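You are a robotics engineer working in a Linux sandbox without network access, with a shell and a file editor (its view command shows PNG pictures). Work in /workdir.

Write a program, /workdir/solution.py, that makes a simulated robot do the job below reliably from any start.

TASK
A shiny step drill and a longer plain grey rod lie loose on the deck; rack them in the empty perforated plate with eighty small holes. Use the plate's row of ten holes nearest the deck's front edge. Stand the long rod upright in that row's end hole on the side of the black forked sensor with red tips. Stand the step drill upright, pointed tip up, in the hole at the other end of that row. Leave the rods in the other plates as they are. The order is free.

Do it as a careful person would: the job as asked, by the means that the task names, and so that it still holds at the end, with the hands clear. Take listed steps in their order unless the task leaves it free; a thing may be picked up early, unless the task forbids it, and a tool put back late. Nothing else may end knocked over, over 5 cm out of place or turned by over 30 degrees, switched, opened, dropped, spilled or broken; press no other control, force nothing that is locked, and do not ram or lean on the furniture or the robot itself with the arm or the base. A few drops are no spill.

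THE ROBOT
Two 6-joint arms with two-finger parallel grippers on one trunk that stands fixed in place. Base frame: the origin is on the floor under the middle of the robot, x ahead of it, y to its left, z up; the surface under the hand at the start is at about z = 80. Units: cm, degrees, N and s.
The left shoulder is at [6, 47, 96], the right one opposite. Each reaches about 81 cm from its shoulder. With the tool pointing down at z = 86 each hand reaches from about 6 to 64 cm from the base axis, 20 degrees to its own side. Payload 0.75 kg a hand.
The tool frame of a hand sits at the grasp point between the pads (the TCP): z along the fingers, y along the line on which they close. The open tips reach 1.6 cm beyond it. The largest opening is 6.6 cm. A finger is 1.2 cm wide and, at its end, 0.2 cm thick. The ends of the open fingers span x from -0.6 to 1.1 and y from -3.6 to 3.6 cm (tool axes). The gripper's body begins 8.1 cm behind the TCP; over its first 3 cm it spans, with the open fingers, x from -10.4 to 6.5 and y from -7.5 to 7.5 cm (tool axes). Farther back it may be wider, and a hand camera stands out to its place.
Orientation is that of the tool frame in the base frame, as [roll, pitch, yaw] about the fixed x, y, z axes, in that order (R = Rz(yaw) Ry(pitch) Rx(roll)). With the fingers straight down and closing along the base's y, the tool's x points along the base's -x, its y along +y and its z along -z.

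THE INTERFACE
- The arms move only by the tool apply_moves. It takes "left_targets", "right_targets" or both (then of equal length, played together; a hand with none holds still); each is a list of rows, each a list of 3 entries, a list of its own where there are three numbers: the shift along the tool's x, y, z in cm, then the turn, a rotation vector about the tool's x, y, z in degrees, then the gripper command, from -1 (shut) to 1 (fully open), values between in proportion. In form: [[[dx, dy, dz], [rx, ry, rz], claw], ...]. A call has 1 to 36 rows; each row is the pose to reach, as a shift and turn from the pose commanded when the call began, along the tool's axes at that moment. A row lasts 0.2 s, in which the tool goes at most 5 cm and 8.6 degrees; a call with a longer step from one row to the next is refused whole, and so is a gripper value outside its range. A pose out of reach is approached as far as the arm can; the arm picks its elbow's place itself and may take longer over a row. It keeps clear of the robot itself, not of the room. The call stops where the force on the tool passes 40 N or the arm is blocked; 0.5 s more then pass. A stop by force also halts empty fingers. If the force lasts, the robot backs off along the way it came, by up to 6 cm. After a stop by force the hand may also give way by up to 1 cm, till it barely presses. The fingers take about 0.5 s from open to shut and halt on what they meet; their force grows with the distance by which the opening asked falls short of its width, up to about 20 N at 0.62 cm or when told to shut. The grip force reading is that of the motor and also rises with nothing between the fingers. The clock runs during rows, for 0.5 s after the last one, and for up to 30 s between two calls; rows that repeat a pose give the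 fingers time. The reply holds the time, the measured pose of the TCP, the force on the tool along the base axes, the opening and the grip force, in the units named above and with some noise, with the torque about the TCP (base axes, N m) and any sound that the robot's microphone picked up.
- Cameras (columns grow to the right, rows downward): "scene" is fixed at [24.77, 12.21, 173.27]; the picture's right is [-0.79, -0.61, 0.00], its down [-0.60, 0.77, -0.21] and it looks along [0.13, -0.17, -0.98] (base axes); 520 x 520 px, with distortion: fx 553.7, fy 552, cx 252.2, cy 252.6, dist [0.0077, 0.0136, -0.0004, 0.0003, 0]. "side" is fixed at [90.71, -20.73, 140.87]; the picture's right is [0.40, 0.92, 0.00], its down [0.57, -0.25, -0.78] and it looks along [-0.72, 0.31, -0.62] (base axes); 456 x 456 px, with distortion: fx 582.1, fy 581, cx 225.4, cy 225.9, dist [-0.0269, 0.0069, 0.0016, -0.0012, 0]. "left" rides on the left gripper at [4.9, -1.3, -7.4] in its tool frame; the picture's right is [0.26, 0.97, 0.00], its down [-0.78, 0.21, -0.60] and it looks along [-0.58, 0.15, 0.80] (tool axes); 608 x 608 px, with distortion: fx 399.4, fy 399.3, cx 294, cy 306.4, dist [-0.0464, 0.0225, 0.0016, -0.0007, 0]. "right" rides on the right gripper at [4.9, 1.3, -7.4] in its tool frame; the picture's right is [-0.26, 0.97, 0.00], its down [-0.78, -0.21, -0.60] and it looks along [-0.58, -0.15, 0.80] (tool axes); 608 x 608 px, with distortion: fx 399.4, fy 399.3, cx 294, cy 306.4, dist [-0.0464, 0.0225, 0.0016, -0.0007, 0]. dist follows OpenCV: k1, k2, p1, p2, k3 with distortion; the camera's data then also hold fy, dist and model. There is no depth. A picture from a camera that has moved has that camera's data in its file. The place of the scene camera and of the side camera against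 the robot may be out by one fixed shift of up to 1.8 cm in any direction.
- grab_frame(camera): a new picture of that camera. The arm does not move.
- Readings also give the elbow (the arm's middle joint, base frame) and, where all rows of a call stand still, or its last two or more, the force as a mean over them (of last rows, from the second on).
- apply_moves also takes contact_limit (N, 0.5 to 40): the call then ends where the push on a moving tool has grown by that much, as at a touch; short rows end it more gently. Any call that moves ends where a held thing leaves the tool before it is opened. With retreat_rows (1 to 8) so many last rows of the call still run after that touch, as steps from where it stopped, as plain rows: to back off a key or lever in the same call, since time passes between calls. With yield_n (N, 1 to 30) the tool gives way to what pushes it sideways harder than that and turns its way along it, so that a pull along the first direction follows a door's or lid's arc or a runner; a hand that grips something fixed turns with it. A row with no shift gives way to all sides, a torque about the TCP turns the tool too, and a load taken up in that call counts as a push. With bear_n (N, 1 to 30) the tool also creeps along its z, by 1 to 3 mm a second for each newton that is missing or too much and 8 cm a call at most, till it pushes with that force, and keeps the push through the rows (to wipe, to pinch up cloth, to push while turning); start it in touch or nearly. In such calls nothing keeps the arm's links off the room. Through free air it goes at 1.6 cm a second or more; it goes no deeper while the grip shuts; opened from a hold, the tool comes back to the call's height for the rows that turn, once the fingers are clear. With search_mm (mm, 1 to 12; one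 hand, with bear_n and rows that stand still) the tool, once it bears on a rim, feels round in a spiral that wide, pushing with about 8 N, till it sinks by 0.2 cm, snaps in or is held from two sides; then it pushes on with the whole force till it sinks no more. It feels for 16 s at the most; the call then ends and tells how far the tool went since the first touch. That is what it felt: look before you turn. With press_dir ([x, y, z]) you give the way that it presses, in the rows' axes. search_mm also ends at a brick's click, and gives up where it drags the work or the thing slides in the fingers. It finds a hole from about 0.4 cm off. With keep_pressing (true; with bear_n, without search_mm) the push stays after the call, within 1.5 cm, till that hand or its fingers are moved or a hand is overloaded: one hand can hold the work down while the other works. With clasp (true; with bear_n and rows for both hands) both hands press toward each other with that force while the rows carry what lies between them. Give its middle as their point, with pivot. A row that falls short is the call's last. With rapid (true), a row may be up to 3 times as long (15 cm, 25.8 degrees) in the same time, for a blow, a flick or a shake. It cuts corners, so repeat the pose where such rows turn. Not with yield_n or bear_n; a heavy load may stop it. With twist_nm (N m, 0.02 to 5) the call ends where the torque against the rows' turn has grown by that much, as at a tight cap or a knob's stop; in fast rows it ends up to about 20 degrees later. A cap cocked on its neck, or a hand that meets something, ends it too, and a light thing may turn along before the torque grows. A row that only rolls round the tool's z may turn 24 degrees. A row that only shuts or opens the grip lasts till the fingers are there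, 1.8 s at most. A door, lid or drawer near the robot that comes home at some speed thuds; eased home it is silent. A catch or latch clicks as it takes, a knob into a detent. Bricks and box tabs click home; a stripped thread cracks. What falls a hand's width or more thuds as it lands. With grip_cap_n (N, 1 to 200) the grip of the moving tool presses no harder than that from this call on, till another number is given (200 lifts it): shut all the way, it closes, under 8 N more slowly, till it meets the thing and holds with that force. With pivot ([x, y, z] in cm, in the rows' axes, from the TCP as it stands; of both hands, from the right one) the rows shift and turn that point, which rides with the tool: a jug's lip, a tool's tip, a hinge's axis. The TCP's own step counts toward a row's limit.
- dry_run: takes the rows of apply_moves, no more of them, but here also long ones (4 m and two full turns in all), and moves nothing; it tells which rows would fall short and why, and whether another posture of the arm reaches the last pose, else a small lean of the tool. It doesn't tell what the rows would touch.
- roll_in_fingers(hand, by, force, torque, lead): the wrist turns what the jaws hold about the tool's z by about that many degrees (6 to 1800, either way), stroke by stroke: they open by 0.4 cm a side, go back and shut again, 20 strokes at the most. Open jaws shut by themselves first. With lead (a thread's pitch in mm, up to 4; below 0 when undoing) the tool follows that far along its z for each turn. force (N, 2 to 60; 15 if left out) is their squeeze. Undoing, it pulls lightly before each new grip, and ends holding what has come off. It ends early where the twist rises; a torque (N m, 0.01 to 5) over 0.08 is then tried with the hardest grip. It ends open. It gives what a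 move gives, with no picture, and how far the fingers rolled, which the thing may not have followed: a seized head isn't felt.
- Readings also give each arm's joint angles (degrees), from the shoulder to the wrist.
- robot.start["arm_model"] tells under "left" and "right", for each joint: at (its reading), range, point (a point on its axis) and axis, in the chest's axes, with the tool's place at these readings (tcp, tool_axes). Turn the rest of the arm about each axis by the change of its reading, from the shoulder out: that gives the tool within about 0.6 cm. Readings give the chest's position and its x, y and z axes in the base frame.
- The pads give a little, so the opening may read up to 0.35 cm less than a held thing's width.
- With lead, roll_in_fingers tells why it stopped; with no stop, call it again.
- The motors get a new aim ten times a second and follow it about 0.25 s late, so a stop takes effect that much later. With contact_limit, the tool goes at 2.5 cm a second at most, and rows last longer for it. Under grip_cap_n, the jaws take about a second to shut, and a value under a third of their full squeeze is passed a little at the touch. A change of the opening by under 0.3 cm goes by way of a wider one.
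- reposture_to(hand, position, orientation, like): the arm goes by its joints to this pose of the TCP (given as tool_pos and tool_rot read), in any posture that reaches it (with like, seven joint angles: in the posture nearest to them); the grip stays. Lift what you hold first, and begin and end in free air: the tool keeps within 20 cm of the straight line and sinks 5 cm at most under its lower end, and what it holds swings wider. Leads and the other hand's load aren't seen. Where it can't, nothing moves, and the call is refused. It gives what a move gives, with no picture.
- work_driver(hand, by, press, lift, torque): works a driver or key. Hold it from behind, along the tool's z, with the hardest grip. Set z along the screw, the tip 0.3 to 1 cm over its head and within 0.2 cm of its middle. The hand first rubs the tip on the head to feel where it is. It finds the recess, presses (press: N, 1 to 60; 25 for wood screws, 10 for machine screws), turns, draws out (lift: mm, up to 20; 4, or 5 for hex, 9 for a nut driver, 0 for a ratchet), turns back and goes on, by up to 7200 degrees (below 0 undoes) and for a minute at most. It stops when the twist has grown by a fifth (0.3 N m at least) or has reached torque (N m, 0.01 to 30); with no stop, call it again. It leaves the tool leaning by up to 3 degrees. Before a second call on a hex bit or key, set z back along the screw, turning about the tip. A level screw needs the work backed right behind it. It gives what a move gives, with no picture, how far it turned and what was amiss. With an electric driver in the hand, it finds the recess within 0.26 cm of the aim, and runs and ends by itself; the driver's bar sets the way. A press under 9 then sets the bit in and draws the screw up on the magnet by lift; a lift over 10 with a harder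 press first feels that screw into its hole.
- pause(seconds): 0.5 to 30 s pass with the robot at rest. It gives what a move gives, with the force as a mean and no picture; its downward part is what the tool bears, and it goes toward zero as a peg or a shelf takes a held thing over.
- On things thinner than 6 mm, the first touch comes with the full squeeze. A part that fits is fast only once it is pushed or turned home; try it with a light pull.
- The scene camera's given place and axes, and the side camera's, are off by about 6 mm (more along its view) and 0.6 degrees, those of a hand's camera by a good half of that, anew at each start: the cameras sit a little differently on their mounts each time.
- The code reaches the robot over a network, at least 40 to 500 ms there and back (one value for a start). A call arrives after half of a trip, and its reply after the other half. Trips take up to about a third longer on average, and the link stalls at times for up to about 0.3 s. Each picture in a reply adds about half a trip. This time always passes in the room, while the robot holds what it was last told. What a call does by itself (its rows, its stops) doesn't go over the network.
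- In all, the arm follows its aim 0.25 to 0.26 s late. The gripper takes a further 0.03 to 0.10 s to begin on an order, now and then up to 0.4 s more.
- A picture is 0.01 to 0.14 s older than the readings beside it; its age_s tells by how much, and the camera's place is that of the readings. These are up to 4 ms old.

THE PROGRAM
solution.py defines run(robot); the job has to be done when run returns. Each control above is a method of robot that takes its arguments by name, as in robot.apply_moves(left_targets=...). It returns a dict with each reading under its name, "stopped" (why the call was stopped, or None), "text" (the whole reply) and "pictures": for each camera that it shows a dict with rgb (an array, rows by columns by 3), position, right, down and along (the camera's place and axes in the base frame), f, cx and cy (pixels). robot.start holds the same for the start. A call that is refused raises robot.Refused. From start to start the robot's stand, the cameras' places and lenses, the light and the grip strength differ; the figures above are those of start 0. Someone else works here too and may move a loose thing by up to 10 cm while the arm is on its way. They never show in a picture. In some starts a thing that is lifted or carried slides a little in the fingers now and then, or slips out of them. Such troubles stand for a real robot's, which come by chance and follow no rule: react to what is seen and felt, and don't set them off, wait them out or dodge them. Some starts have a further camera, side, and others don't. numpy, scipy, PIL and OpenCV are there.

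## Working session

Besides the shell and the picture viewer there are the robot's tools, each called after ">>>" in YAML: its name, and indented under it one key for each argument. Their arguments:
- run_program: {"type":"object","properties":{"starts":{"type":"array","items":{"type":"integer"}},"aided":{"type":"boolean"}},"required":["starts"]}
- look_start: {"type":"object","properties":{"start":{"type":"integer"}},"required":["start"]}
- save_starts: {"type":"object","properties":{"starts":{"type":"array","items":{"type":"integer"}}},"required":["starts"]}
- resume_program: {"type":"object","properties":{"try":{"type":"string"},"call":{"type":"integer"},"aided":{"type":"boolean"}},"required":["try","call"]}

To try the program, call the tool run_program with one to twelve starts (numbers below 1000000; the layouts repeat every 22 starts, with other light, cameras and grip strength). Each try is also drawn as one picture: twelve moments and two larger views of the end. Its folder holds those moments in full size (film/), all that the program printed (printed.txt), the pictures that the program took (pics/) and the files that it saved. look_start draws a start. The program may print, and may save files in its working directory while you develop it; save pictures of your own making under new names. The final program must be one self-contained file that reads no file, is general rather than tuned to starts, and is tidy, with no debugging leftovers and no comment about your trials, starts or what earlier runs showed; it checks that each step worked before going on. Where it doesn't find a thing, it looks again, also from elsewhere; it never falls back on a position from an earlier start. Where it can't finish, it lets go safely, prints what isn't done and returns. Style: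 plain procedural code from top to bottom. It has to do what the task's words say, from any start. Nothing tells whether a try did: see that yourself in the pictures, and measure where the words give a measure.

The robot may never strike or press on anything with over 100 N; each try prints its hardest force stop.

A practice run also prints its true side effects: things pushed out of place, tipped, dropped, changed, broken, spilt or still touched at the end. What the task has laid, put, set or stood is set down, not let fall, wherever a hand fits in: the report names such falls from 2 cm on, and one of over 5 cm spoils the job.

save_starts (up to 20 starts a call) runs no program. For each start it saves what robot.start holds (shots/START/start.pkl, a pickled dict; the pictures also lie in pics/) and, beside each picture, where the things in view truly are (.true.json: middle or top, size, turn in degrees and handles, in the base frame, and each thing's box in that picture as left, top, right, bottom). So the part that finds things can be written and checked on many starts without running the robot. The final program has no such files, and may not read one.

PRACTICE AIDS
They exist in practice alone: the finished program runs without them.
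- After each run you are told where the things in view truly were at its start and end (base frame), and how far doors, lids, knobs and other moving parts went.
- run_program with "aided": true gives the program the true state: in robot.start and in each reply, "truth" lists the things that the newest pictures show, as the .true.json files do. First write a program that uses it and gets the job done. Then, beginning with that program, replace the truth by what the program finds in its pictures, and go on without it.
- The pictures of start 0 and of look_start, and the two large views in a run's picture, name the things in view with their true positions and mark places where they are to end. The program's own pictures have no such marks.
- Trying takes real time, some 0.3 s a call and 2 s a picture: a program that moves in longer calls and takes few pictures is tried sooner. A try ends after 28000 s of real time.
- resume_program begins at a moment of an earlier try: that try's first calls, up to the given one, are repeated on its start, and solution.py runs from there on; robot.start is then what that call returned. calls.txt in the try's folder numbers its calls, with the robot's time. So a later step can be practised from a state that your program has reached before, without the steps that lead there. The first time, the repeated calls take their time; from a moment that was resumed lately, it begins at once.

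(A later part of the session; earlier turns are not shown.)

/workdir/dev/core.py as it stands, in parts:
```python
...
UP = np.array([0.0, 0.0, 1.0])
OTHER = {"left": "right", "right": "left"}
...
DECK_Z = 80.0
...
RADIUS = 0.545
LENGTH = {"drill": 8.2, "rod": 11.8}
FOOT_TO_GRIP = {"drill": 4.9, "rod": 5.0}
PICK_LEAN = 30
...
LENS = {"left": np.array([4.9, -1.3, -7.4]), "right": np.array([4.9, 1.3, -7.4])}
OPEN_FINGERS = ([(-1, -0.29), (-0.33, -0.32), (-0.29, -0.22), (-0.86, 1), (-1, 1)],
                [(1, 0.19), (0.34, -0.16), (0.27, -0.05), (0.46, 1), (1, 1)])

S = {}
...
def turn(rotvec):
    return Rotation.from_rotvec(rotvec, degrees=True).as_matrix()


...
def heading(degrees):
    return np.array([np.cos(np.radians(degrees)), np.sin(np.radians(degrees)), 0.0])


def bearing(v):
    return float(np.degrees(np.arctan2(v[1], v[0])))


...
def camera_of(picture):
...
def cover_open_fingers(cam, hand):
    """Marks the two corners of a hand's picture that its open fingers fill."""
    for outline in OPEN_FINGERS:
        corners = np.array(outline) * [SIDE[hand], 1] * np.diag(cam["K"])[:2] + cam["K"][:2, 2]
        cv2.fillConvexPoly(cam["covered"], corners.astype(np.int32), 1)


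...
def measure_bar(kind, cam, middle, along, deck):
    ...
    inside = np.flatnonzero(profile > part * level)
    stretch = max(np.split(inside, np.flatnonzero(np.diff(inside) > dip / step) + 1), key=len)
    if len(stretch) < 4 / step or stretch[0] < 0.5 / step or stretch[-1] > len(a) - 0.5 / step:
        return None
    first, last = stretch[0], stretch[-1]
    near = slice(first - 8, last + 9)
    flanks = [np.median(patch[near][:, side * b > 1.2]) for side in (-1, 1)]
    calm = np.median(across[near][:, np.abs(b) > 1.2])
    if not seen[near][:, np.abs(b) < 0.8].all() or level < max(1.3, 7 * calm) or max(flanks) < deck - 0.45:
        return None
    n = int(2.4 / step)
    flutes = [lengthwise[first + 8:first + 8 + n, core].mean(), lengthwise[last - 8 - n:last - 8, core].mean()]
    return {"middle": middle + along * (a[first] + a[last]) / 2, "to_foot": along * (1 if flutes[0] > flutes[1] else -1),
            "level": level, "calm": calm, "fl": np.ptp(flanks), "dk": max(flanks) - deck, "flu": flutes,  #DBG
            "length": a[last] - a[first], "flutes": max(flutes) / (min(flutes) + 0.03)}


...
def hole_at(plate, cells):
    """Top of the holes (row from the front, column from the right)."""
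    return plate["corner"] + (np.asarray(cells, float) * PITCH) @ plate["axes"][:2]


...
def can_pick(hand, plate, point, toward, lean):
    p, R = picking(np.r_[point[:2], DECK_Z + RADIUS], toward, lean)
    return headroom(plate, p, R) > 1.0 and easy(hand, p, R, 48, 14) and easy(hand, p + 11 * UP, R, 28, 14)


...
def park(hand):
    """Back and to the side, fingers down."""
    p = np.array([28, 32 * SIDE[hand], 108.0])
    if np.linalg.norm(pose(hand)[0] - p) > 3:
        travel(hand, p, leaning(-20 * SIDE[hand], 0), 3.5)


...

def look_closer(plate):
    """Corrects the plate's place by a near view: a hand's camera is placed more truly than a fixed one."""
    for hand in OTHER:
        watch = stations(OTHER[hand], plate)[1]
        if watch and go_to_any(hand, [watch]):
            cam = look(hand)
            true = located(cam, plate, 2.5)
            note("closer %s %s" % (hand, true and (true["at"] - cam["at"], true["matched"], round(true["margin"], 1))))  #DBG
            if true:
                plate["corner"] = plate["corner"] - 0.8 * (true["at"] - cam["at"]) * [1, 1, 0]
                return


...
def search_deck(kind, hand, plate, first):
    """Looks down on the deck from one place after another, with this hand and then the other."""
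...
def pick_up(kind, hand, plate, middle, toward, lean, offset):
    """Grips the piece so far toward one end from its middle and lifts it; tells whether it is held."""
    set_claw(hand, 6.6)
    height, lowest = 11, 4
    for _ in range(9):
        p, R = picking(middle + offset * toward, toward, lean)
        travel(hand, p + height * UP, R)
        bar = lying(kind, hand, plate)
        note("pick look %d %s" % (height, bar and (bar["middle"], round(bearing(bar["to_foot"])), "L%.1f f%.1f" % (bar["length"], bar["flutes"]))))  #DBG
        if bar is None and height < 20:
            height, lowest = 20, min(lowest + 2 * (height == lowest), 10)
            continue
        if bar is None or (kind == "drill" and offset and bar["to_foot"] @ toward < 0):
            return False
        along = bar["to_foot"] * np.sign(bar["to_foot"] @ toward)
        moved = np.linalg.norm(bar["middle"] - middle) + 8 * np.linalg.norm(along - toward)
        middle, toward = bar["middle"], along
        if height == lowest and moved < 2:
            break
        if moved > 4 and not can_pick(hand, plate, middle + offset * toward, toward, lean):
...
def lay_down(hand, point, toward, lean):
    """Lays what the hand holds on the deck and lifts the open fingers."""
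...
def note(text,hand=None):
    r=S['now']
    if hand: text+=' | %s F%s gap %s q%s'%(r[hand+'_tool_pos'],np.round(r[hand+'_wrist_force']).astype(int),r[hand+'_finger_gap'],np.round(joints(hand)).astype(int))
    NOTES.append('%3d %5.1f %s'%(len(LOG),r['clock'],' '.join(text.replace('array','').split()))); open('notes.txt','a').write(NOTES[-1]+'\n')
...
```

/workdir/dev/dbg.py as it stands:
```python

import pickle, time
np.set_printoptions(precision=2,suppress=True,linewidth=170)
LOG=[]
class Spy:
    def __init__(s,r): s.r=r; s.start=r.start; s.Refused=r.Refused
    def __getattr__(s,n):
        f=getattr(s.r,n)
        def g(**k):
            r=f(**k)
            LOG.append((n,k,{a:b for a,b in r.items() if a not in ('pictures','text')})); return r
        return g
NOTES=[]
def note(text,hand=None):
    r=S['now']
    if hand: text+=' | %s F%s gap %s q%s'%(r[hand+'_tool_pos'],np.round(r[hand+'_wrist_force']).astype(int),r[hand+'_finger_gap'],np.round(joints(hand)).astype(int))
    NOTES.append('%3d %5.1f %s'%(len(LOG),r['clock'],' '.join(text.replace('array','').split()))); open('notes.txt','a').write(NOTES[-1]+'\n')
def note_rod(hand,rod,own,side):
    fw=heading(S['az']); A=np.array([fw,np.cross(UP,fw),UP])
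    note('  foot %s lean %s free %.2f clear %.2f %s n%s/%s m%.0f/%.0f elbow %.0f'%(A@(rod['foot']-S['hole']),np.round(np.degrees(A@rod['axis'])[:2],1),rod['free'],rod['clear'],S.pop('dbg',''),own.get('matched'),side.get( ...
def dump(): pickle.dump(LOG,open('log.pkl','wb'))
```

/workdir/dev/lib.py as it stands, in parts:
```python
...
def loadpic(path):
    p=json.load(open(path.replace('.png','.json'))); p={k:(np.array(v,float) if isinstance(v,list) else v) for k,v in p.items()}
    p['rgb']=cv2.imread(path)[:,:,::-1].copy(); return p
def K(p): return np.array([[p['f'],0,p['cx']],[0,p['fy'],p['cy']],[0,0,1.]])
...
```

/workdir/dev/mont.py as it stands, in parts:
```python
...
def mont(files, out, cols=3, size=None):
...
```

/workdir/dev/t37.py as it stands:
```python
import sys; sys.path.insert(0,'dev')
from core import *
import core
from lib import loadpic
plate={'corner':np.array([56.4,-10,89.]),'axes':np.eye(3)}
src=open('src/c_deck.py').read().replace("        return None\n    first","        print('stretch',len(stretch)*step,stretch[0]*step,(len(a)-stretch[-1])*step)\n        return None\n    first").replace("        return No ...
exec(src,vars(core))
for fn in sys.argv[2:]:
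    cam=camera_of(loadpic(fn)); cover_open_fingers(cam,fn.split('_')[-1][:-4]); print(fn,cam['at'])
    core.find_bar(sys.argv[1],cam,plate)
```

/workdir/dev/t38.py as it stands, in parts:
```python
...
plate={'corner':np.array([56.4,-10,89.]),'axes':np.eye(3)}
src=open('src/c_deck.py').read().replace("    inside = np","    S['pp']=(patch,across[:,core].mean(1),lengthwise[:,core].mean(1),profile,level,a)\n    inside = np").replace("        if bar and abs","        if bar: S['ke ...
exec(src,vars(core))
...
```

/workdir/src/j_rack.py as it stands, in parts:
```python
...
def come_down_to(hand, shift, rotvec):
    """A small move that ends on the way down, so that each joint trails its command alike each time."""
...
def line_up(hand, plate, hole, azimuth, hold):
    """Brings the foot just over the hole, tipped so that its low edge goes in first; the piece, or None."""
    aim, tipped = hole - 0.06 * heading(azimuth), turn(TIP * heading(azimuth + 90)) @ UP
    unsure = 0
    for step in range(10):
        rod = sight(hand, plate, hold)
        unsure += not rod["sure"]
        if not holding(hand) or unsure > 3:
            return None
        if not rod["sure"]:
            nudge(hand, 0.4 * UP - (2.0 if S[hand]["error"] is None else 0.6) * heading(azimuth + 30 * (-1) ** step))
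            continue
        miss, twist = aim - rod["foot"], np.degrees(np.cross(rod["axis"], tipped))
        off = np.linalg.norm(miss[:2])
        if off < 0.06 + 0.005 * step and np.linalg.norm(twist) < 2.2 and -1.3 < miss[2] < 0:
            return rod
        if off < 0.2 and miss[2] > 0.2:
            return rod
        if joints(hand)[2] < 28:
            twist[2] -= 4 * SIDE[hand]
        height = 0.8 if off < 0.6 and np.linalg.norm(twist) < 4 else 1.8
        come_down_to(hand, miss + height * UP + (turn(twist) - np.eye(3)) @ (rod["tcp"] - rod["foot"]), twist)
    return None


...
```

```bash
cd /workdir; cat > dev/t39.py <<'E'
import glob,re,sys,numpy as np
np.set_printoptions(precision=2,suppress=True,linewidth=150)
rows=[]; ent=[]
for pat in sys.argv[1:]:
  for d in sorted(glob.glob('runs/%s_start*'%pat)):
    L=open(d+'/notes.txt').read().splitlines(); prev=None; kind=None
    for l in L:
        w=l.split()
        if w[2] in('drill','rod'): kind=w[2]
        if w[2]!='foot': prev=None; continue
        m=re.search(r'foot \[(.*?)\] lean \[(.*?)\]',l); f=np.array(m[1].split(),float); le=np.array(m[2].split(),float); t=float(w[1])
        cur=np.r_[f+[0.06,0,0],le-[4.5,0],t]
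        if prev is not None:
            dt=t-prev[5]
            if dt>3.5 and np.hypot(*prev[:2])<0.45 and 0.1<prev[2]<2.5 and cur[2]>0.1 and np.hypot(*cur[:2])<0.8: rows.append((kind=='rod',*prev[:5],*cur[:5]))
            elif dt<3.5 and prev[2]>0.25 and np.hypot(*prev[:2])<0.13: ent.append((kind=='rod',*prev[:5],*cur[:5]))
        prev=cur
R=np.array(rows)
for k in(0,1):
    r=R[R[:,0]==k]; print('rod' if k else 'drill',len(r))
    for i,n in enumerate(['fwd','side','z','leanf','leans']):
        a,b=r[:,1+i],r[:,6+i]; print('  ',n,'rho %.2f'%np.polyfit(a,b,1)[0],'mean %.2f sd %.2f -> %.2f'%(b.mean(),a.std(),b.std()))
    e=np.array(ent); e=e[e[:,0]==k]; print('  enter',len(e),'shift mean',(e[:,6:]-e[:,1:6]).mean(0),'sd',(e[:,6:]-e[:,1:6]).std(0))
    print(np.round(e[:,[1,2,6,7,8]].T,2))
E
python3 dev/t39.py 017 018 021 022
```

```text
drill 87
   fwd rho -0.21 mean -0.01 sd 0.11 -> 0.10
   side rho -0.31 mean 0.02 sd 0.16 -> 0.11
   z rho -0.17 mean 0.92 sd 0.59 -> 0.39
   leanf rho -0.30 mean -0.02 sd 0.95 -> 0.88
   leans rho -0.31 mean -0.11 sd 0.72 -> 0.49
  enter 38 shift mean [ 0.08 -0.01 -0.98 -0.7   0.03] sd [0.06 0.05 0.32 1.01 0.26]
[[-0.01  0.01  0.07  0.   -0.02  0.04 -0.02 -0.02 -0.01  0.05  0.05  0.02  0.02  0.09 -0.03  0.01  0.    0.05 -0.02  0.07  0.02 -0.01  0.   -0.07
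  -0.01 -0.07 -0.03  0.04  0.01  0.04 -0.05  0.    0.02  0.03 -0.07 -0.03  0.01  0.06]
 [ 0.05  0.02  0.   -0.03  0.    0.04  0.03 -0.06  0.01  0.01  0.01  0.07 -0.02 -0.02  0.02  0.03  0.01 -0.01 -0.03  0.01  0.05  0.07  0.03  0.05
  -0.05  0.   -0.02  0.01 -0.07 -0.11  0.05  0.   -0.07 -0.01 -0.02  0.04 -0.02 -0.05]
 [ 0.04  0.05  0.06  0.16  0.07  0.24  0.05  0.14  0.07  0.08  0.1   0.09  0.13  0.15  0.02  0.26  0.06  0.1   0.14  0.13  0.13  0.06  0.05 -0.01
   0.02  0.03  0.1   0.09  0.02 -0.05  0.03  0.12  0.14  0.15  0.03  0.05  0.03  0.06]
 [ 0.02  0.08 -0.01 -0.07  0.01  0.11  0.01 -0.03  0.01 -0.03  0.01  0.    0.02  0.02 -0.05  0.1   0.03 -0.02 -0.12 -0.04 -0.04  0.1   0.07 -0.05
  -0.04 -0.07 -0.04  0.01 -0.05  0.05 -0.05 -0.05 -0.04 -0.09 -0.02  0.06 -0.03 -0.02]
 [-0.42 -0.31 -0.23 -0.03 -0.22  0.14 -0.19 -0.09 -0.33 -0.21 -0.38 -0.27 -0.18  0.12 -0.21  0.15 -0.31 -0.47 -0.01  0.03  0.03  0.02 -0.33  0.78
  -0.33 -0.27 -0.42 -0.33 -0.02  0.61 -0.19  0.04  0.    0.   -0.23 -0.46 -0.57 -0.5 ]]
rod 70
   fwd rho -0.28 mean 0.01 sd 0.15 -> 0.11
   side rho -0.34 mean -0.01 sd 0.13 -> 0.10
   z rho -0.13 mean 0.87 sd 0.62 -> 0.53
   leanf rho -0.29 mean -0.03 sd 1.02 -> 0.70
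   leans rho -0.48 mean 0.07 sd 0.51 -> 0.45
  enter 31 shift mean [ 0.03  0.04 -0.77  0.33 -0.05] sd [0.07 0.07 0.45 0.54 0.3 ]
[[ 0.02  0.11  0.01 -0.02 -0.05 -0.04  0.02  0.03  0.   -0.05 -0.05 -0.04  0.05  0.02 -0.04  0.02  0.03 -0.03  0.05  0.    0.04 -0.02  0.07 -0.11
  -0.04  0.08  0.01  0.05 -0.05  0.03 -0.08]
 [-0.02 -0.01  0.   -0.05 -0.04  0.01  0.06  0.09 -0.02 -0.03  0.04 -0.01  0.04 -0.04  0.02  0.03 -0.01 -0.01 -0.03  0.07  0.06 -0.05  0.01 -0.03
  -0.07  0.08 -0.07 -0.03  0.05  0.06 -0.01]
 [ 0.11  0.06  0.1   0.05 -0.04  0.11  0.02  0.   -0.06  0.07  0.03 -0.03  0.03  0.08  0.07  0.03  0.07  0.11  0.09 -0.02  0.12  0.05 -0.11 -0.04
  -0.07  0.01  0.    0.02  0.01  0.08 -0.01]
 [-0.01  0.05 -0.1  -0.05  0.08  0.14  0.11 -0.02  0.05  0.01  0.12  0.1   0.05 -0.03  0.07  0.01  0.    0.02  0.12  0.16  0.11  0.09 -0.03 -0.07
  -0.07 -0.07  0.    0.07  0.04  0.13  0.12]
 [ 0.26 -0.39 -0.02 -0.04 -0.06 -0.22 -0.04  0.99 -0.42  0.08 -0.33 -0.26 -0.47 -0.03  0.11 -0.16 -0.34 -0.19 -0.29  0.03  0.31 -0.11  0.54  0.67
  -0.02  0.98 -0.37 -0.36 -0.24 -0.02  0.01]]
```

```bash
cd /workdir; python3 - <<'E'
p='src/j_rack.py'; s=open(p).read()
s=s.replace("hole - 0.06 * heading(azimuth)","hole - 0.085 * heading(azimuth)")
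s=s.replace('''        height = 0.8 if off < 0.6 and np.linalg.norm(twist) < 4 else 1.8
        come_down_to(hand, miss + height * UP + (turn(twist) - np.eye(3)) @ (rod["tcp"] - rod["foot"]), twist)
''','''        height, gain = (0.8, 0.7) if off < 0.45 and np.linalg.norm(twist) < 4 else (1.6, 1.0)
        shift = miss + height * UP + (turn(twist) - np.eye(3)) @ (rod["tcp"] - rod["foot"])
        come_down_to(hand, gain * shift, gain * twist)
''')
open(p,'w').write(s)
E
cut -c1-140 runs/022_start19/notes.txt | head -12;  cut -c1-170 runs/022_start102/notes.txt | grep -v "foot\|sink" | tail -24; ls runs/022_start19/pics | head -20
```

```text
  0   0.0 plate (([ 56.57, -17.65, 89. ]), 1.2) left
  4   7.9 closer left (([-0.63, -0.24, -0.34]), 74, np.float64(4.7))
  9  19.1 drill az -23 bar (([ 30.38, -17.57, 80.35]), -2)
 11  21.2 pick look 11 (([ 31.03, -18.34, 80.29]), -4, 'L8.1 f6.3')
 13  23.2 pick look 4 None
 16  26.7 pick look 20 None
 20  30.3 drill az -23 bar (([ 30.14, -25.66, 80.74]), 20)
 22  32.6 pick look 11 (([ 30.82, -26.56, 80.67]), 18, 'L8.2 f7.1')
 24  35.1 pick look 4 (([ 31.31, -27.14, 80.88]), 16, 'L8.4 f5.9')
 27  41.7 touch -0.31 | [30.04, -27.54, 81.42] F[-1 -2 -1] gap 3.62 q[ 49 5 149 -90 16 -60]
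 28  43.3 shut | [30.02, -27.52, 81.43] F[-1 -2 0] gap 1.02 q[ 49 5 149 -90 16 -61]
 29  46.1 lifted | [29.83, -27.81, 91.67] F[ 1 -2 -11] gap 0.99 q[ 49 -16 142 -31 33 -124]
 71  99.0 rod az -12 bar (([29.79, 5.01, 80.27]), -177)
 73 101.0 pick look 11 (([30.27, 5.41, 80.27]), 5, 'L11.7 f1.1')
 75 102.7 pick look 4 (([30.7 , 5.71, 80.43]), 4, 'L11.7 f1.0')
 78 108.7 touch -0.11 | [30.85, 5.53, 81.17] F[-3 -2 15] gap 3.52 q[ 71 34 96 -40 49 -78]
 79 110.3 shut | [30.81, 5.24, 81.14] F[-5 6 11] gap 1.03 q[ 71 34 96 -41 48 -78]
 80 112.8 STOP stopped in row 10 (left hand): the held thing left the tool; the commanded pose is now the measured one | [30.79, 5.85, 87.62] F[ 0 -5 6] gap 0.0 q[ 70 27 
 80 112.8 lifted | [30.79, 5.85, 87.62] F[ 0 -5 6] gap 0.0 q[ 70 27 92 -34 59 -88]
 84 117.1 rod az -12 bar (([29.45, 5.7 , 80.15]), -178)
 87 119.9 pick look 11 (([30.01, 6.09, 80.36]), 4, 'L11.7 f1.2')
 89 121.6 pick look 4 (([30.33, 6.39, 80.43]), 3, 'L11.7 f1.1')
 92 127.7 touch -0.07 | [30.48, 6.24, 81.21] F[-2 -2 16] gap 3.52 q[ 71 33 98 -41 48 -78]
 93 129.2 shut | [30.42, 5.89, 81.18] F[-1 -6 10] gap 1.01 q[ 71 33 98 -41 48 -78]
 94 132.4 STOP stopped in row 11 (left hand): the held thing left the tool; the commanded pose is now the measured one | [30.36, 6.87, 89.4] F[-3 10 -1] gap 0.0 q[ 71 24 
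 94 132.4 lifted | [30.36, 6.87, 89.4] F[-3 10 -1] gap 0.0 q[ 71 24 94 -34 61 -90]
 98 136.9 rod az -12 bar (([30.14, 6.92, 80.28]), -176)
101 139.8 pick look 11 (([30.76, 7.28, 80.36]), 5, 'L11.7 f1.2')
103 141.5 pick look 4 (([31.16, 7.58, 80.49]), 5, 'L11.8 f1.0')
106 147.5 touch -0.14 | [31.36, 7.42, 81.2] F[-2 3 1] gap 3.54 q[ 69 32 100 -41 47 -77]
107 149.1 shut | [31.36, 7.39, 81.2] F[0 0 0] gap 1.03 q[ 69 32 100 -41 47 -77]
108 151.8 lifted | [31.1, 7.87, 90.44] F[ -1 2 -12] gap 1.03 q[ 69 22 96 -34 60 -90]
109 151.8 hold [4.51 0.1 3.99] [-0.86 0. -0.51] free 5.18 clear 1.00 end -0.02 1.19
111 159.6 staged | [35.62, 7.0, 97.65] F[ 6 -19 -6] gap 1.03 q[ 71 15 108 -76 50 110]
115 168.0 hover | [49.4, 4.66, 98.95] F[-12 15 0] gap 1.03 q[ 56 27 84 -69 40 89]
173 218.5 stands [0.91 0.75]
000_left.json
000_left.png
000_right.json
000_right.png
000_scene.json
000_scene.png
000_side.json
000_side.png
005_left.json
005_left.png
012_right.json
012_right.png
014_right.json
014_right.png
017_right.json
017_right.png
020_right.json
020_right.png
023_right.json
023_right.png
```

```bash
cd /workdir; cat >> dev/dbg.py <<'E'
MODE=''
def scramble(plate):
    if 'scramble' not in MODE: return
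    rng=np.random.default_rng(int(abs(sum(S['robot'].start['left_tool_pos']))*100))
    y0=hole_at(plate,(0,4.5))[1]; other=None
    for kind,hand in (('drill','right'),('rod','left')):
        bar=search_deck(kind,hand,plate,0)
        if not bar: continue
        if other is None: other=np.array([30.6,y0+9.4,80.5])
        for _ in range(400):
            mover=rng.choice(['left','right']); sign=rng.choice([1,-1]); v=heading(rng.uniform(-180,180)); lean=18
            m=np.array([rng.uniform(27,39),y0+rng.uniform(-17,17),DECK_Z+RADIUS]); off=LENGTH[kind]/2-FOOT_TO_GRIP[kind]
            if np.linalg.norm(m-other)<13: continue
            foot=v*sign
            if any(can_pick(hand,plate,m+off*e,e,PICK_LEAN) for e in ([foot] if kind=='drill' else [v,-v])): continue
            if can_pick(mover,plate,bar['middle'],sign*bar['to_foot'],lean) and can_pick(mover,plate,m,v,lean): break
        else: continue
        note('scramble %s by %s to %s foot %.0f'%(kind,mover,m,bearing(foot)))
        park(OTHER[mover])
        if pick_up(kind,mover,plate,bar['middle'],sign*bar['to_foot'],lean,0): lay_down(mover,m,v,lean)
        other=m
    note('scrambled')
E
sed -i 's/^    look_closer(plate)$/    look_closer(plate)\n    scramble(plate)  #DBG/' src/k_job.py
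cat > dev/mk.sh <<'E'
cd /workdir
cat src/[a-k]_*.py dev/dbg.py | sed "s/^MODE=''/MODE='$1'/" > dev/core.py
cat src/[a-k]_*.py | grep -v '#DBG' > dev/final.py
if [ "$1" = final ]; then cp dev/final.py solution.py; else cp dev/core.py solution.py; fi
python3 -c "import solution"; python3 -m pyflakes dev/final.py 2>/dev/null
E
sh dev/mk.sh scramble; grep -n "^MODE" solution.py
```

```text
1111:MODE='scramble'
```

>>> run_program:
  starts: [3,4,5,6]

```text
start 3: the program ran to its end; ended at 275 s after 175 calls; force stops 0; side effects: none; picture: runs/023_start3/film.png
truly, at the start (base frame, cm): long carbide rod middle [30.6, 10.0, 80.5], turned -90.0 degrees; plate D row 1 hole 1 top [56.2, 8.3, 86.5], turned -89.0 degrees; step drill middle [32.4, -8.0, 80.5], turned -90.0 degrees; plate D row 1 hole 10 top [56.4, -7.2, 86.5], turned -89.0 degrees; green start button middle [48.6, -38.5, 85.0], slid to -0.0 (shut 0.0, open 0.4); jaws drawer middle [40.2, 23.5, 68.7], slid to 0.0 (shut 0.0, open 42.0); eighty-hole perforated plate middle [62.4, 0.6, 87.6], turned -89.0 degrees; blue count clear button middle [48.6, -48.5, 85.0], slid to -0.0 (shut 0.0, open 0.4)
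truly, at the end (base frame, cm): long carbide rod middle [56.1, 8.3, 92.4], turned 71.0 degrees; plate D row 1 hole 1 top [56.2, 8.3, 86.5], turned -89.0 degrees; step drill middle [56.4, -7.2, 90.6], turned 72.0 degrees; plate D row 1 hole 10 top [56.4, -7.2, 86.5], turned -89.0 degrees; green start button middle [48.6, -38.5, 85.0], slid to -0.0 (shut 0.0, open 0.4); black stop button middle [48.6, -43.5, 85.0], slid to -0.0 (shut 0.0, open 0.4); jaws drawer middle [40.2, 23.5, 68.7], slid to 0.0 (shut 0.0, open 42.0); main switch middle [48.2, -63.1, 85.2], turned to 90.0 degrees (shut 0.0, open 90.0)
truly, parts that move: green start button slides from 0 (shut) to 4 (open) mm: -0 at the start, -0 to -0 on the way, -0 at the end; jaws drawer slides from 0 (shut) to 420 (open) mm: 0 at the start, 0 to 0 on the way, 0 at the end; blue count clear button slides from 0 (shut) to 4 (open) mm: -0 at the start, -0 to -0 on the way, -0 at the end; console emergency stop slides from 0 (shut) to 8 (open) mm: 0 at the start, 0 to 0 on the way, 0 at the end; cell light switch turns from 0 (shut) to 90 (open) degrees: 90 at the start, 90 to 90 on the way, 90 at the end; main switch turns from 0 (shut) to 90 (open) degrees: 90 at the start, 90 to 90 on the way, 90 at the end; black stop button slides from 0 (shut) to 4 (open) mm: -0 at the start, -0 to -0 on the way, -0 at the end
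The drill stands in its hole.
The rod stands in its hole.

start 4: the program ran to its end; ended at 357 s after 214 calls; force stops 0; side effects: none; picture: runs/023_start4/film.png
truly, at the start (base frame, cm): long carbide rod middle [30.6, 0.0, 80.5], turned -90.0 degrees; plate D row 1 hole 1 top [56.2, -1.8, 86.5], turned -89.0 degrees; step drill middle [32.4, -18.0, 80.5], turned -90.0 degrees; plate D row 1 hole 10 top [56.4, -17.2, 86.5], turned -89.0 degrees; eighty-hole perforated plate middle [62.4, -9.4, 87.6], turned -89.0 degrees; jaws drawer middle [40.2, 13.5, 68.7], slid to 0.0 (shut 0.0, open 42.0)
truly, at the end (base frame, cm): long carbide rod middle [56.2, -1.7, 92.4], turned 95.0 degrees; plate D row 1 hole 1 top [56.2, -1.8, 86.5], turned -89.0 degrees; step drill middle [56.4, -17.3, 90.6], turned 62.0 degrees; plate D row 1 hole 10 top [56.4, -17.2, 86.5], turned -89.0 degrees; green start button middle [48.6, -48.5, 85.0], slid to -0.0 (shut 0.0, open 0.4); black stop button middle [48.6, -53.5, 85.0], slid to -0.0 (shut 0.0, open 0.4); blue count clear button middle [48.6, -58.5, 85.0], slid to -0.0 (shut 0.0, open 0.4); console emergency stop middle [46.9, -70.0, 93.5], slid to 0.0 (shut 0.0, open 0.8)
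truly, parts that move: jaws drawer slides from 0 (shut) to 420 (open) mm: 0 at the start, 0 to 0 on the way, 0 at the end; black stop button slides from 0 (shut) to 4 (open) mm: -0 at the start, -0 to -0 on the way, -0 at the end; blue count clear button slides from 0 (shut) to 4 (open) mm: -0 at the start, -0 to -0 on the way, -0 at the end; console emergency stop slides from 0 (shut) to 8 (open) mm: 0 at the start, 0 to 0 on the way, 0 at the end; green start button slides from 0 (shut) to 4 (open) mm: -0 at the start, -0 to -0 on the way, -0 at the end; narrow cupboard door turns from 0 (shut) to 100 (open) degrees: 0 at the start, 0 to 0 on the way, 0 at the end; cell light switch turns from 0 (shut) to 90 (open) degrees: 90 at the start, 90 to 90 on the way, 90 at the end
The drill stands in its hole.
The rod stands in its hole.

start 5: the program ran to its end; ended at 377 s after 227 calls; force stops 0; side effects: none; picture: runs/023_start5/film.png
truly, at the start (base frame, cm): long carbide rod middle [30.6, 5.0, 80.5], turned -90.0 degrees; plate D row 1 hole 1 top [56.2, 3.3, 86.5], turned -89.0 degrees; step drill middle [32.4, -13.0, 80.5], turned -90.0 degrees; plate D row 1 hole 10 top [56.4, -12.2, 86.5], turned -89.0 degrees; eighty-hole perforated plate middle [62.4, -4.4, 87.6], turned -89.0 degrees; green start button middle [48.6, -43.5, 85.0], slid to -0.0 (shut 0.0, open 0.4)
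truly, at the end (base frame, cm): long carbide rod middle [56.1, 3.3, 92.4], turned 80.0 degrees; plate D row 1 hole 1 top [56.2, 3.3, 86.5], turned -89.0 degrees; step drill middle [56.4, -12.2, 90.6], turned 97.0 degrees; plate D row 1 hole 10 top [56.4, -12.2, 86.5], turned -89.0 degrees; green start button middle [48.6, -43.5, 85.0], slid to -0.0 (shut 0.0, open 0.4); cell light switch middle [48.2, -60.6, 85.2], turned to 90.0 degrees (shut 0.0, open 90.0)
truly, parts that move: green start button slides from 0 (shut) to 4 (open) mm: -0 at the start, -0 to -0 on the way, -0 at the end; black stop button slides from 0 (shut) to 4 (open) mm: -0 at the start, -0 to -0 on the way, -0 at the end; console emergency stop slides from 0 (shut) to 8 (open) mm: 0 at the start, 0 to 0 on the way, 0 at the end; cell light switch turns from 0 (shut) to 90 (open) degrees: 90 at the start, 90 to 90 on the way, 90 at the end; jaws drawer slides from 0 (shut) to 420 (open) mm: 0 at the start, 0 to 0 on the way, 0 at the end
The drill stands in its hole.
The rod stands in its hole.

start 6: the program ran to its end; ended at 335 s after 203 calls; force stops 0; side effects: none; picture: runs/023_start6/film.png
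truly, at the start (base frame, cm): long carbide rod middle [30.6, 10.0, 80.5], turned -90.0 degrees; plate D row 1 hole 1 top [56.2, 8.3, 86.5], turned -89.0 degrees; step drill middle [32.4, -8.0, 80.5], turned -90.0 degrees; plate D row 1 hole 10 top [56.4, -7.2, 86.5], turned -89.0 degrees; eighty-hole perforated plate middle [62.4, 0.6, 87.6], turned -89.0 degrees; jaws drawer middle [40.2, 23.5, 68.7], slid to 0.0 (shut 0.0, open 42.0); green start button middle [48.6, -38.5, 85.0], slid to -0.0 (shut 0.0, open 0.4)
truly, at the end (base frame, cm): long carbide rod middle [56.2, 8.3, 92.4], turned -104.0 degrees; plate D row 1 hole 1 top [56.2, 8.3, 86.5], turned -89.0 degrees; step drill middle [56.4, -7.2, 90.6], turned 67.0 degrees; plate D row 1 hole 10 top [56.4, -7.2, 86.5], turned -89.0 degrees; green start button middle [48.6, -38.5, 85.0], slid to -0.0 (shut 0.0, open 0.4); console emergency stop middle [46.9, -60.0, 93.5], slid to 0.0 (shut 0.0, open 0.8); cell light switch middle [48.2, -55.6, 85.2], turned to 90.0 degrees (shut 0.0, open 90.0); jaws drawer middle [40.2, 23.5, 68.7], slid to 0.0 (shut 0.0, open 42.0)
truly, parts that move: jaws drawer slides from 0 (shut) to 420 (open) mm: 0 at the start, 0 to 0 on the way, 0 at the end; green start button slides from 0 (shut) to 4 (open) mm: -0 at the start, -0 to -0 on the way, -0 at the end; console emergency stop slides from 0 (shut) to 8 (open) mm: 0 at the start, 0 to 0 on the way, 0 at the end; black stop button slides from 0 (shut) to 4 (open) mm: -0 at the start, -0 to -0 on the way, -0 at the end; blue count clear button slides from 0 (shut) to 4 (open) mm: -0 at the start, -0 to -0 on the way, -0 at the end; cell light switch turns from 0 (shut) to 90 (open) degrees: 90 at the start, 90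 to 90 on the way, 90 at the end; main switch turns from 0 (shut) to 90 (open) degrees: 90 at the start, 90 to 90 on the way, 90 at the end
The drill stands in its hole.
The rod stands in its hole.
```

```bash
cd /workdir; python3 dev/brief.py 023; for s in 3 4 5 6; do echo == $s; grep -h "scramble\|lay better\| az \|None$" runs/023_start$s/notes.txt | cut -c1-110; done; python3 dev/t39.py 023 | grep -v "^ *\["
```

```text
3 t0.70 t-0.08 | drill az-24 lay better right@35 t0.54 t0.13 | drill az-24 t0.31 hold4.7 n12/u0 d2.39 [.711.] | rod az-12 t0.20 hold5.0 n11/u1 d2.42 [.9.76] T265.7
4 t0.42 t0.20 t0.04 t0.36 | drill az-24 lay better right@55 t-0.03 t0.00 | drill az-24 t0.24 hold4.7 n11/u0 d2.47 [.561.] | rod az-12 lay better right@137 t-0.01 t0.37 | rod az-12 t0.08 hold5.1 n10/u1 d2.36 [.86.78] T347.6
5 t-0.35 t-0.13 nolook nolook t0.14 t0.59 | drill az-23 lay better right@64 t-0.26 t0.30 | drill az-23 t-0.76 hold4.6 n11/u0 d2.44 [.7.97] | rod az-11 nolook nolook | rod az-11 nolook nolook | rod az-11 t1.07 t1.05 hold4.9 n10/u0 d2.51 [.73.92] T366.7
6 t-0.29 t0.28 t-0.75 t0.25 | drill az-20 lay better right@52 t-0.27 t0.20 | drill az-20 t-0.34 hold5.0 n10/u0 d2.40 [.91.] | rod az-11 lay better left@129 t-0.51 t0.15 | rod az-11 t-0.78 hold4.8 n10/u2 d2.38 [.8.82] T325.7
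== 3
  9  19.1 scramble drill by right to [30.79 -4.08 80.55] foot -159
 30  62.6 scrambled
 35  74.5 drill az -24 bar (([31.1 , -4.34, 79.35]), -160)
 35  74.5 lay better right 18 1 10
 55 113.8 drill az -24 bar (([32.64, -8.1 , 80.73]), -9)
119 198.5 rod az -12 bar (([30.32, 11.31, 80.55]), 180)
== 4
  9  18.7 scramble drill by right to [ 36.99 -26.34 80.55] foot -178
 32  69.0 scramble rod by right to [36.83 -6.51 80.55] foot -167
 51 108.8 scrambled
 55 112.9 drill az -24 bar (([ 38.78, -25.83, 80.74]), -178)
 55 112.9 lay better right 18 -1 10
 75 153.8 drill az -24 bar (([ 31.64, -16.21, 80.93]), -8)
137 234.8 rod az -12 bar (([38.47, -5.37, 80.41]), 16)
137 234.8 lay better right 18 1 10
162 287.6 rod az -12 bar (([33.42, -0.62, 80.68]), -167)
== 5
  9  19.8 scramble drill by right to [ 32.55 -20.15 80.55] foot 40
 30  64.5 scramble rod by left to [37.24 10.56 80.55] foot -54
 34  69.0 pick look 4 None
 40  76.6 pick look 6 None
 58 113.3 scrambled
 64 124.7 drill az -23 bar (([ 32.8 , -20.07, 81.63]), 39)
 64 124.7 lay better right 18 1 10
 83 161.2 drill az -23 bar (([ 33.1 , -12.03, 82.01]), -10)
148 256.9 rod az -11 bar (([35.86, 11.86, 79.45]), -54)
153 265.3 pick look 4 None
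154 265.3 pick look 20 None
160 275.3 rod az -11 bar (([35.81, 11.8 , 79.44]), -54)
165 283.9 pick look 4 None
166 283.9 pick look 20 None
172 294.0 rod az -11 bar (([35.77, 11.81, 79.43]), -54)
== 6
  9  20.3 scramble drill by right to [35.51 -7.84 80.55] foot -88
 31  66.8 scramble rod by left to [29.66 4.28 80.55] foot -59
 48 101.2 scrambled
 52 110.2 drill az -20 bar (([35.1 , -8.01, 80.16]), -87)
 52 110.2 lay better right 18 1 10
 70 145.3 drill az -20 bar (([32.09, -8.01, 80.73]), -10)
129 225.2 rod az -11 bar (([30.23, 4.73, 80.94]), -58)
129 225.2 lay better left 18 -1 10
149 263.2 rod az -11 bar (([32.74, 8.63, 81.45]), -170)
drill 5
   fwd rho -0.43 mean -0.03 sd 0.15 -> 0.07
   side rho 0.31 mean 0.05 sd 0.14 -> 0.05
   z rho 0.31 mean 1.10 sd 0.47 -> 0.20
   leanf rho 0.18 mean 0.50 sd 0.52 -> 0.49
   leans rho 0.17 mean -0.28 sd 0.73 -> 0.29
  enter 7 shift mean [ 0.03 -0.02 -0.72  0.    0.04] sd [0.05 0.05 0.36 1.3  0.29]
rod 4
   fwd rho 0.07 mean 0.03 sd 0.15 -> 0.04
   side rho -1.80 mean 0.00 sd 0.02 -> 0.04
   z rho 0.34 mean 0.99 sd 0.50 -> 0.17
   leanf rho 0.71 mean -0.18 sd 0.19 -> 0.28
   leans rho -0.28 mean -0.00 sd 0.39 -> 0.16
  enter 6 shift mean [ 0.01  0.03 -0.91  0.53  0.  ] sd [0.04 0.09 0.45 0.52 0.18]
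```

```bash
cd /workdir; grep -v "foot \[\|sink" runs/023_start5/notes.txt | cut -c1-150 | sed -n '9,20p;36,60p'; ls runs/023_start5/pics/*left.png | tr '\n' ' ' | sed 's/runs.023_start5.pics.//g'; cat dev/mont.py
```

```text
 23  51.2 touch -0.13 | [33.08, -19.87, 81.4] F[0 2 1] gap 0.99 q[44 31 96 1 70 3]
 30  64.5 scramble rod by left to [37.24 10.56 80.55] foot -54
 32  67.0 pick look 11 (([29.66, 5.7 , 80.55]), 5, 'L11.8 f1.4')
 34  69.0 pick look 4 None
 37  73.0 pick look 20 (([29.02, 5.4 , 80.55]), 5, 'L11.8 f1.0')
 40  76.6 pick look 6 None
 43  80.1 pick look 20 (([29. , 5.5 , 80.42]), 5, 'L11.8 f0.8')
 46  83.7 pick look 8 (([29.93, 5.84, 80.55]), 4, 'L11.8 f1.1')
 49  91.0 touch 0.14 | [29.37, 5.7, 81.67] F[ 0 -2 2] gap 3.52 q[ 68 32 94 -22 51 -94]
 50  92.7 shut | [29.31, 5.7, 81.66] F[-3 8 0] gap 1.01 q[ 68 32 94 -22 51 -94]
 51  95.6 lifted | [29.26, 6.06, 90.98] F[ 1 1 -11] gap 1.01 q[ 67 24 87 -18 66 -101]
 55 107.8 touch 0.59 | [37.58, 10.32, 82.12] F[-13 14 -1] gap 1.03 q[50 49 61 -1 88 -4]
 94 178.7 hold [4.4 0.31 3.02] [-0.87 0. -0.49] free 4.60 clear 1.00 end 0.02 1.65
 97 187.7 staged | [37.72, -3.47, 97.36] F[-1 -4 3] gap 0.99 q[ 73 40 66 -60 87 107]
100 196.0 hover | [50.36, -9.0, 97.75] F[-13 -16 0] gap 0.99 q[ 58 40 63 -62 75 97]
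137 234.1 stands [0.7 0.97]
148 256.9 rod az -11 bar (([35.86, 11.86, 79.45]), -54)
151 263.4 pick look 11 (([36.27, 11.57, 80.63]), 128, 'L11.9 f1.1')
153 265.3 pick look 4 None
154 265.3 pick look 20 None
160 275.3 rod az -11 bar (([35.81, 11.8 , 79.44]), -54)
163 281.9 pick look 11 (([36.4 , 11.49, 80.37]), 128, 'L11.7 f1.0')
165 283.9 pick look 4 None
166 283.9 pick look 20 None
172 294.0 rod az -11 bar (([35.77, 11.81, 79.43]), -54)
175 300.4 pick look 11 (([36.28, 11.54, 80.72]), 128, 'L11.9 f1.0')
177 302.3 pick look 4 (([36.74, 11.27, 80.3 ]), 132, 'L11.6 f1.7')
180 308.1 touch 1.07 | [36.6, 11.53, 82.22] F[-9 10 0] gap 3.61 q[ 49 56 50 0 104 1]
181 309.4 touch 1.05 | [36.61, 11.53, 82.2] F[-2 2 1] gap 3.61 q[ 49 56 50 0 104 1]
182 311.1 shut | [36.6, 11.55, 82.23] F[-8 9 0] gap 1.03 q[ 49 56 50 0 104 1]
183 314.0 lifted | [36.6, 11.72, 91.41] F[ -2 2 -10] gap 1.03 q[ 49 53 39 0 121 1]
184 314.0 hold [4.23 0.3 4.05] [-0.89 -0.01 -0.45] free 4.92 clear 0.90 end -0.04 1.25
186 321.1 staged | [35.99, 7.73, 97.82] F[ 4 -16 -6] gap 1.03 q[ 70 14 109 -77 50 110]
190 330.6 hover | [49.97, 5.1, 98.66] F[-10 15 -1] gap 1.03 q[ 55 28 84 -69 40 90]
224 366.7 stands [0.73 0.92]
000_left.png 005_left.png 040_left.png 042_left.png 045_left.png 048_left.png 052_left.png 055_left.png 059_left.png 129_left.png 132_left.png 136_left.png 139_left.png 142_left.png 146_left.png 149_left.png 152_left.png 155_left.png 158_left.png 162_left.png 167_left.png 176_left.png 180_left.png 183_left.png 185_left.png 186_left.png 191_left.png 193_left.png 196_left.png 198_left.png 199_left.png 204_left.png 206_left.png 209_left.png 211_left.png 219_left.png 227_left.png 230_left.png 233_left.png 237_left.png 240_left.png 243_left.png 246_left.png 249_left.png 252_left.png 255_left.png 261_left.png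 import sys, cv2, numpy as np
def mont(files, out, cols=3, size=None):
    ims=[cv2.imread(f) if isinstance(f,str) else f for f in files]
    if size: ims=[cv2.resize(i,(size,int(size*i.shape[0]/i.shape[1])),interpolation=cv2.INTER_AREA if size<i.shape[1] else cv2.INTER_CUBIC) for i in ims]
    h=max(i.shape[0] for i in ims); w=max(i.shape[1] for i in ims)
    rows=(len(ims)+cols-1)//cols
    M=np.zeros((rows*h,cols*w,3),np.uint8)
    for k,i in enumerate(ims):
        r,c=divmod(k,cols); M[r*h:r*h+i.shape[0],c*w:c*w+i.shape[1]]=i
    cv2.imwrite(out,M)
if __name__=='__main__':
    mont(sys.argv[4:],sys.argv[1],int(sys.argv[2]),int(sys.argv[3]) or None)
```

```bash
cd /workdir; cat > dev/t40.py <<'E'
import sys; sys.path.insert(0,'dev')
from core import *
from lib import loadpic
from mont import mont
o=[]
for fn in sys.argv[1:]:
    cam=camera_of(loadpic(fn)); cover_open_fingers(cam,fn.split('_')[-1][:-4]); im=cv2.imread(fn)
    cv2.drawContours(im,cv2.findContours(cam['covered'].astype(np.uint8),cv2.RETR_LIST,cv2.CHAIN_APPROX_NONE)[0],-1,(0,0,255),1); o.append(im)
mont(o,'dev/m1.png',4,330)
E
P=runs/023_start5/pics; python3 dev/t40.py $P/042_left.png $P/048_left.png $P/185_left.png $P/198_left.png; python3 dev/t37.py rod $P/042_left.png $P/048_left.png $P/185_left.png $P/198_left.png | grep -v "False False" | cut -c1-170 | head -50
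```

```text
runs/023_start5/pics/042_left.png [ 30.66   6.44 101.33]
[29.45  5.85 80.55] True (np.float64(11.800000000000168), np.float32(1.3942536), [np.float32(0.1262059), np.float32(0.06051862)], np.float32(2.5886087))
runs/023_start5/pics/048_left.png [ 31.47   7.13 109.41]
[28.72  5.75 80.55] True (np.float64(11.800000000000168), np.float32(0.9545201), [np.float32(0.10843855), np.float32(0.083605304)], np.float32(2.0380344))
runs/023_start5/pics/185_left.png [34.93 11.31 94.73]
seen True level 1.1229804 calm 0.11669159 -0.04918003
[36.32 11.49 80.55] True None
stretch 11.9 4.0 0.4
[37.78  9.95 80.55] True None
runs/023_start5/pics/198_left.png [35.   11.19 94.42]
seen True level 1.1364801 calm 0.11637926 -0.060060978
[36.39 11.37 80.55] True None
```

View /workdir/dev/m1.png

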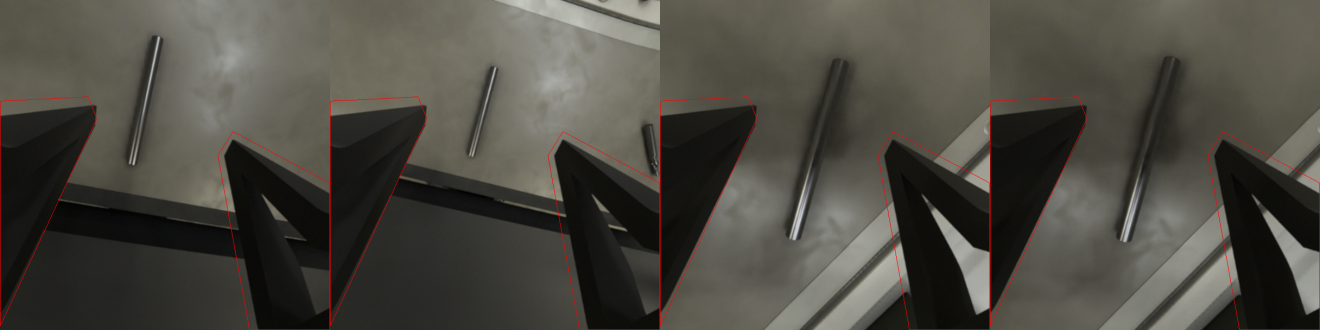

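```bash
cd /workdir; P=runs/023_start5/pics; python3 dev/t37.py rod $P/045_left.png $P/052_left.png | grep -v "False False" | cut -c1-170 | head -20;  python3 dev/t40.py $P/045_left.png $P/052_left.png runs/018_start14/pics/006_left.png runs/022_start19/pics/020_right.png
```

```text
runs/023_start5/pics/045_left.png [31.3   7.08 94.05]
seen False level 2.8768606 calm 0.08491516 -0.003923416
[29.75  5.97 80.55] True None
seen False level 0.8195571 calm 0.058851242 -0.20013428
[21.65  2.08 80.55] True None
runs/023_start5/pics/052_left.png [30.61  6.8  96.51]
seen False level 2.7731123 calm 0.08848667 0.010071278
[30.15  6.14 80.55] True None
seen False level 0.9064037 calm 0.058053732 -0.12073755
[21.54  1.39 80.55] True None
stretch 13.9 0.0 2.4000000000000004
[21.2   4.76 80.55] True None
```

View /workdir/dev/m1.png

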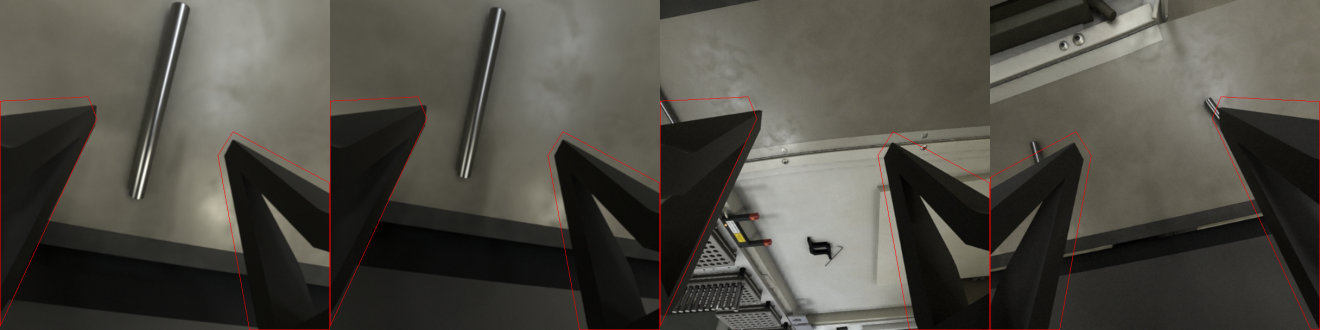

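```bash
cd /workdir; python3 - <<'E'
p='src/a_head.py'; s=open(p).read()
s=s.replace('''OPEN_FINGERS = ([(-1, -0.29), (-0.33, -0.32), (-0.29, -0.22), (-0.86, 1), (-1, 1)],
                [(1, 0.19), (0.34, -0.16), (0.27, -0.05), (0.46, 1), (1, 1)])''','''OPEN_FINGERS = ([(-1, -0.29), (-0.29, -0.32), (-0.25, -0.22), (-0.82, 1), (-1, 1)],
                [(1, 0.19), (0.34, -0.16), (0.27, -0.05), (0.46, 1), (1, 1)])''')
open(p,'w').write(s)
p='src/c_deck.py'; s=open(p).read()
s=s.replace('level < max(1.3, 7 * calm)','level < max(0.8, 6 * calm)')
open(p,'w').write(s)
p='src/i_pick.py'; s=open(p).read()
s=s.replace('''        if bar is None and height < 20:
            height, lowest = 20, min(lowest + 2 * (height == lowest), 10)
''','''        if bar is None and height < 11:
            height, lowest = 11, min(lowest + 2.5, 11)
''')
open(p,'w').write(s)
E
sh dev/mk.sh; cat > dev/t41.py <<'E'
import sys,glob; sys.path.insert(0,'dev')
from core import *
from lib import loadpic
from mont import mont
o=[]
for hand in('left','right'):
    acc=np.zeros((608,608),np.float32); n=0
    for d in sorted(glob.glob('shots/*'))[:62]:
        f=glob.glob(d+'/pics/*%s.png'%hand)
        if not f: continue
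        cam=camera_of(loadpic(f[0])); K=cam['K']; s=400/K[0,0]
        g=cv2.warpAffine(cam['grey'],np.array([[s,0,304-s*K[0,2]],[0,s,304-s*K[1,2]]]),(608,608),borderMode=cv2.BORDER_REPLICATE)
        acc+=g<0.55*np.median(g[:150]); n+=1
    cam={'K':np.array([[400,0,304],[0,400,304],[0,0,1.]]),'covered':np.zeros((608,608),np.float32)}; cover_open_fingers(cam,hand)
    im=cv2.cvtColor((255*(1-np.sqrt(acc/n))).astype(np.uint8),cv2.COLOR_GRAY2BGR)
    cv2.drawContours(im,cv2.findContours(cam['covered'].astype(np.uint8),cv2.RETR_LIST,cv2.CHAIN_APPROX_NONE)[0],-1,(0,0,255),1); o.append(im)
mont(o,'dev/m1.png',2,500); print(n)
E
python3 dev/t41.py
```

```text
62
```

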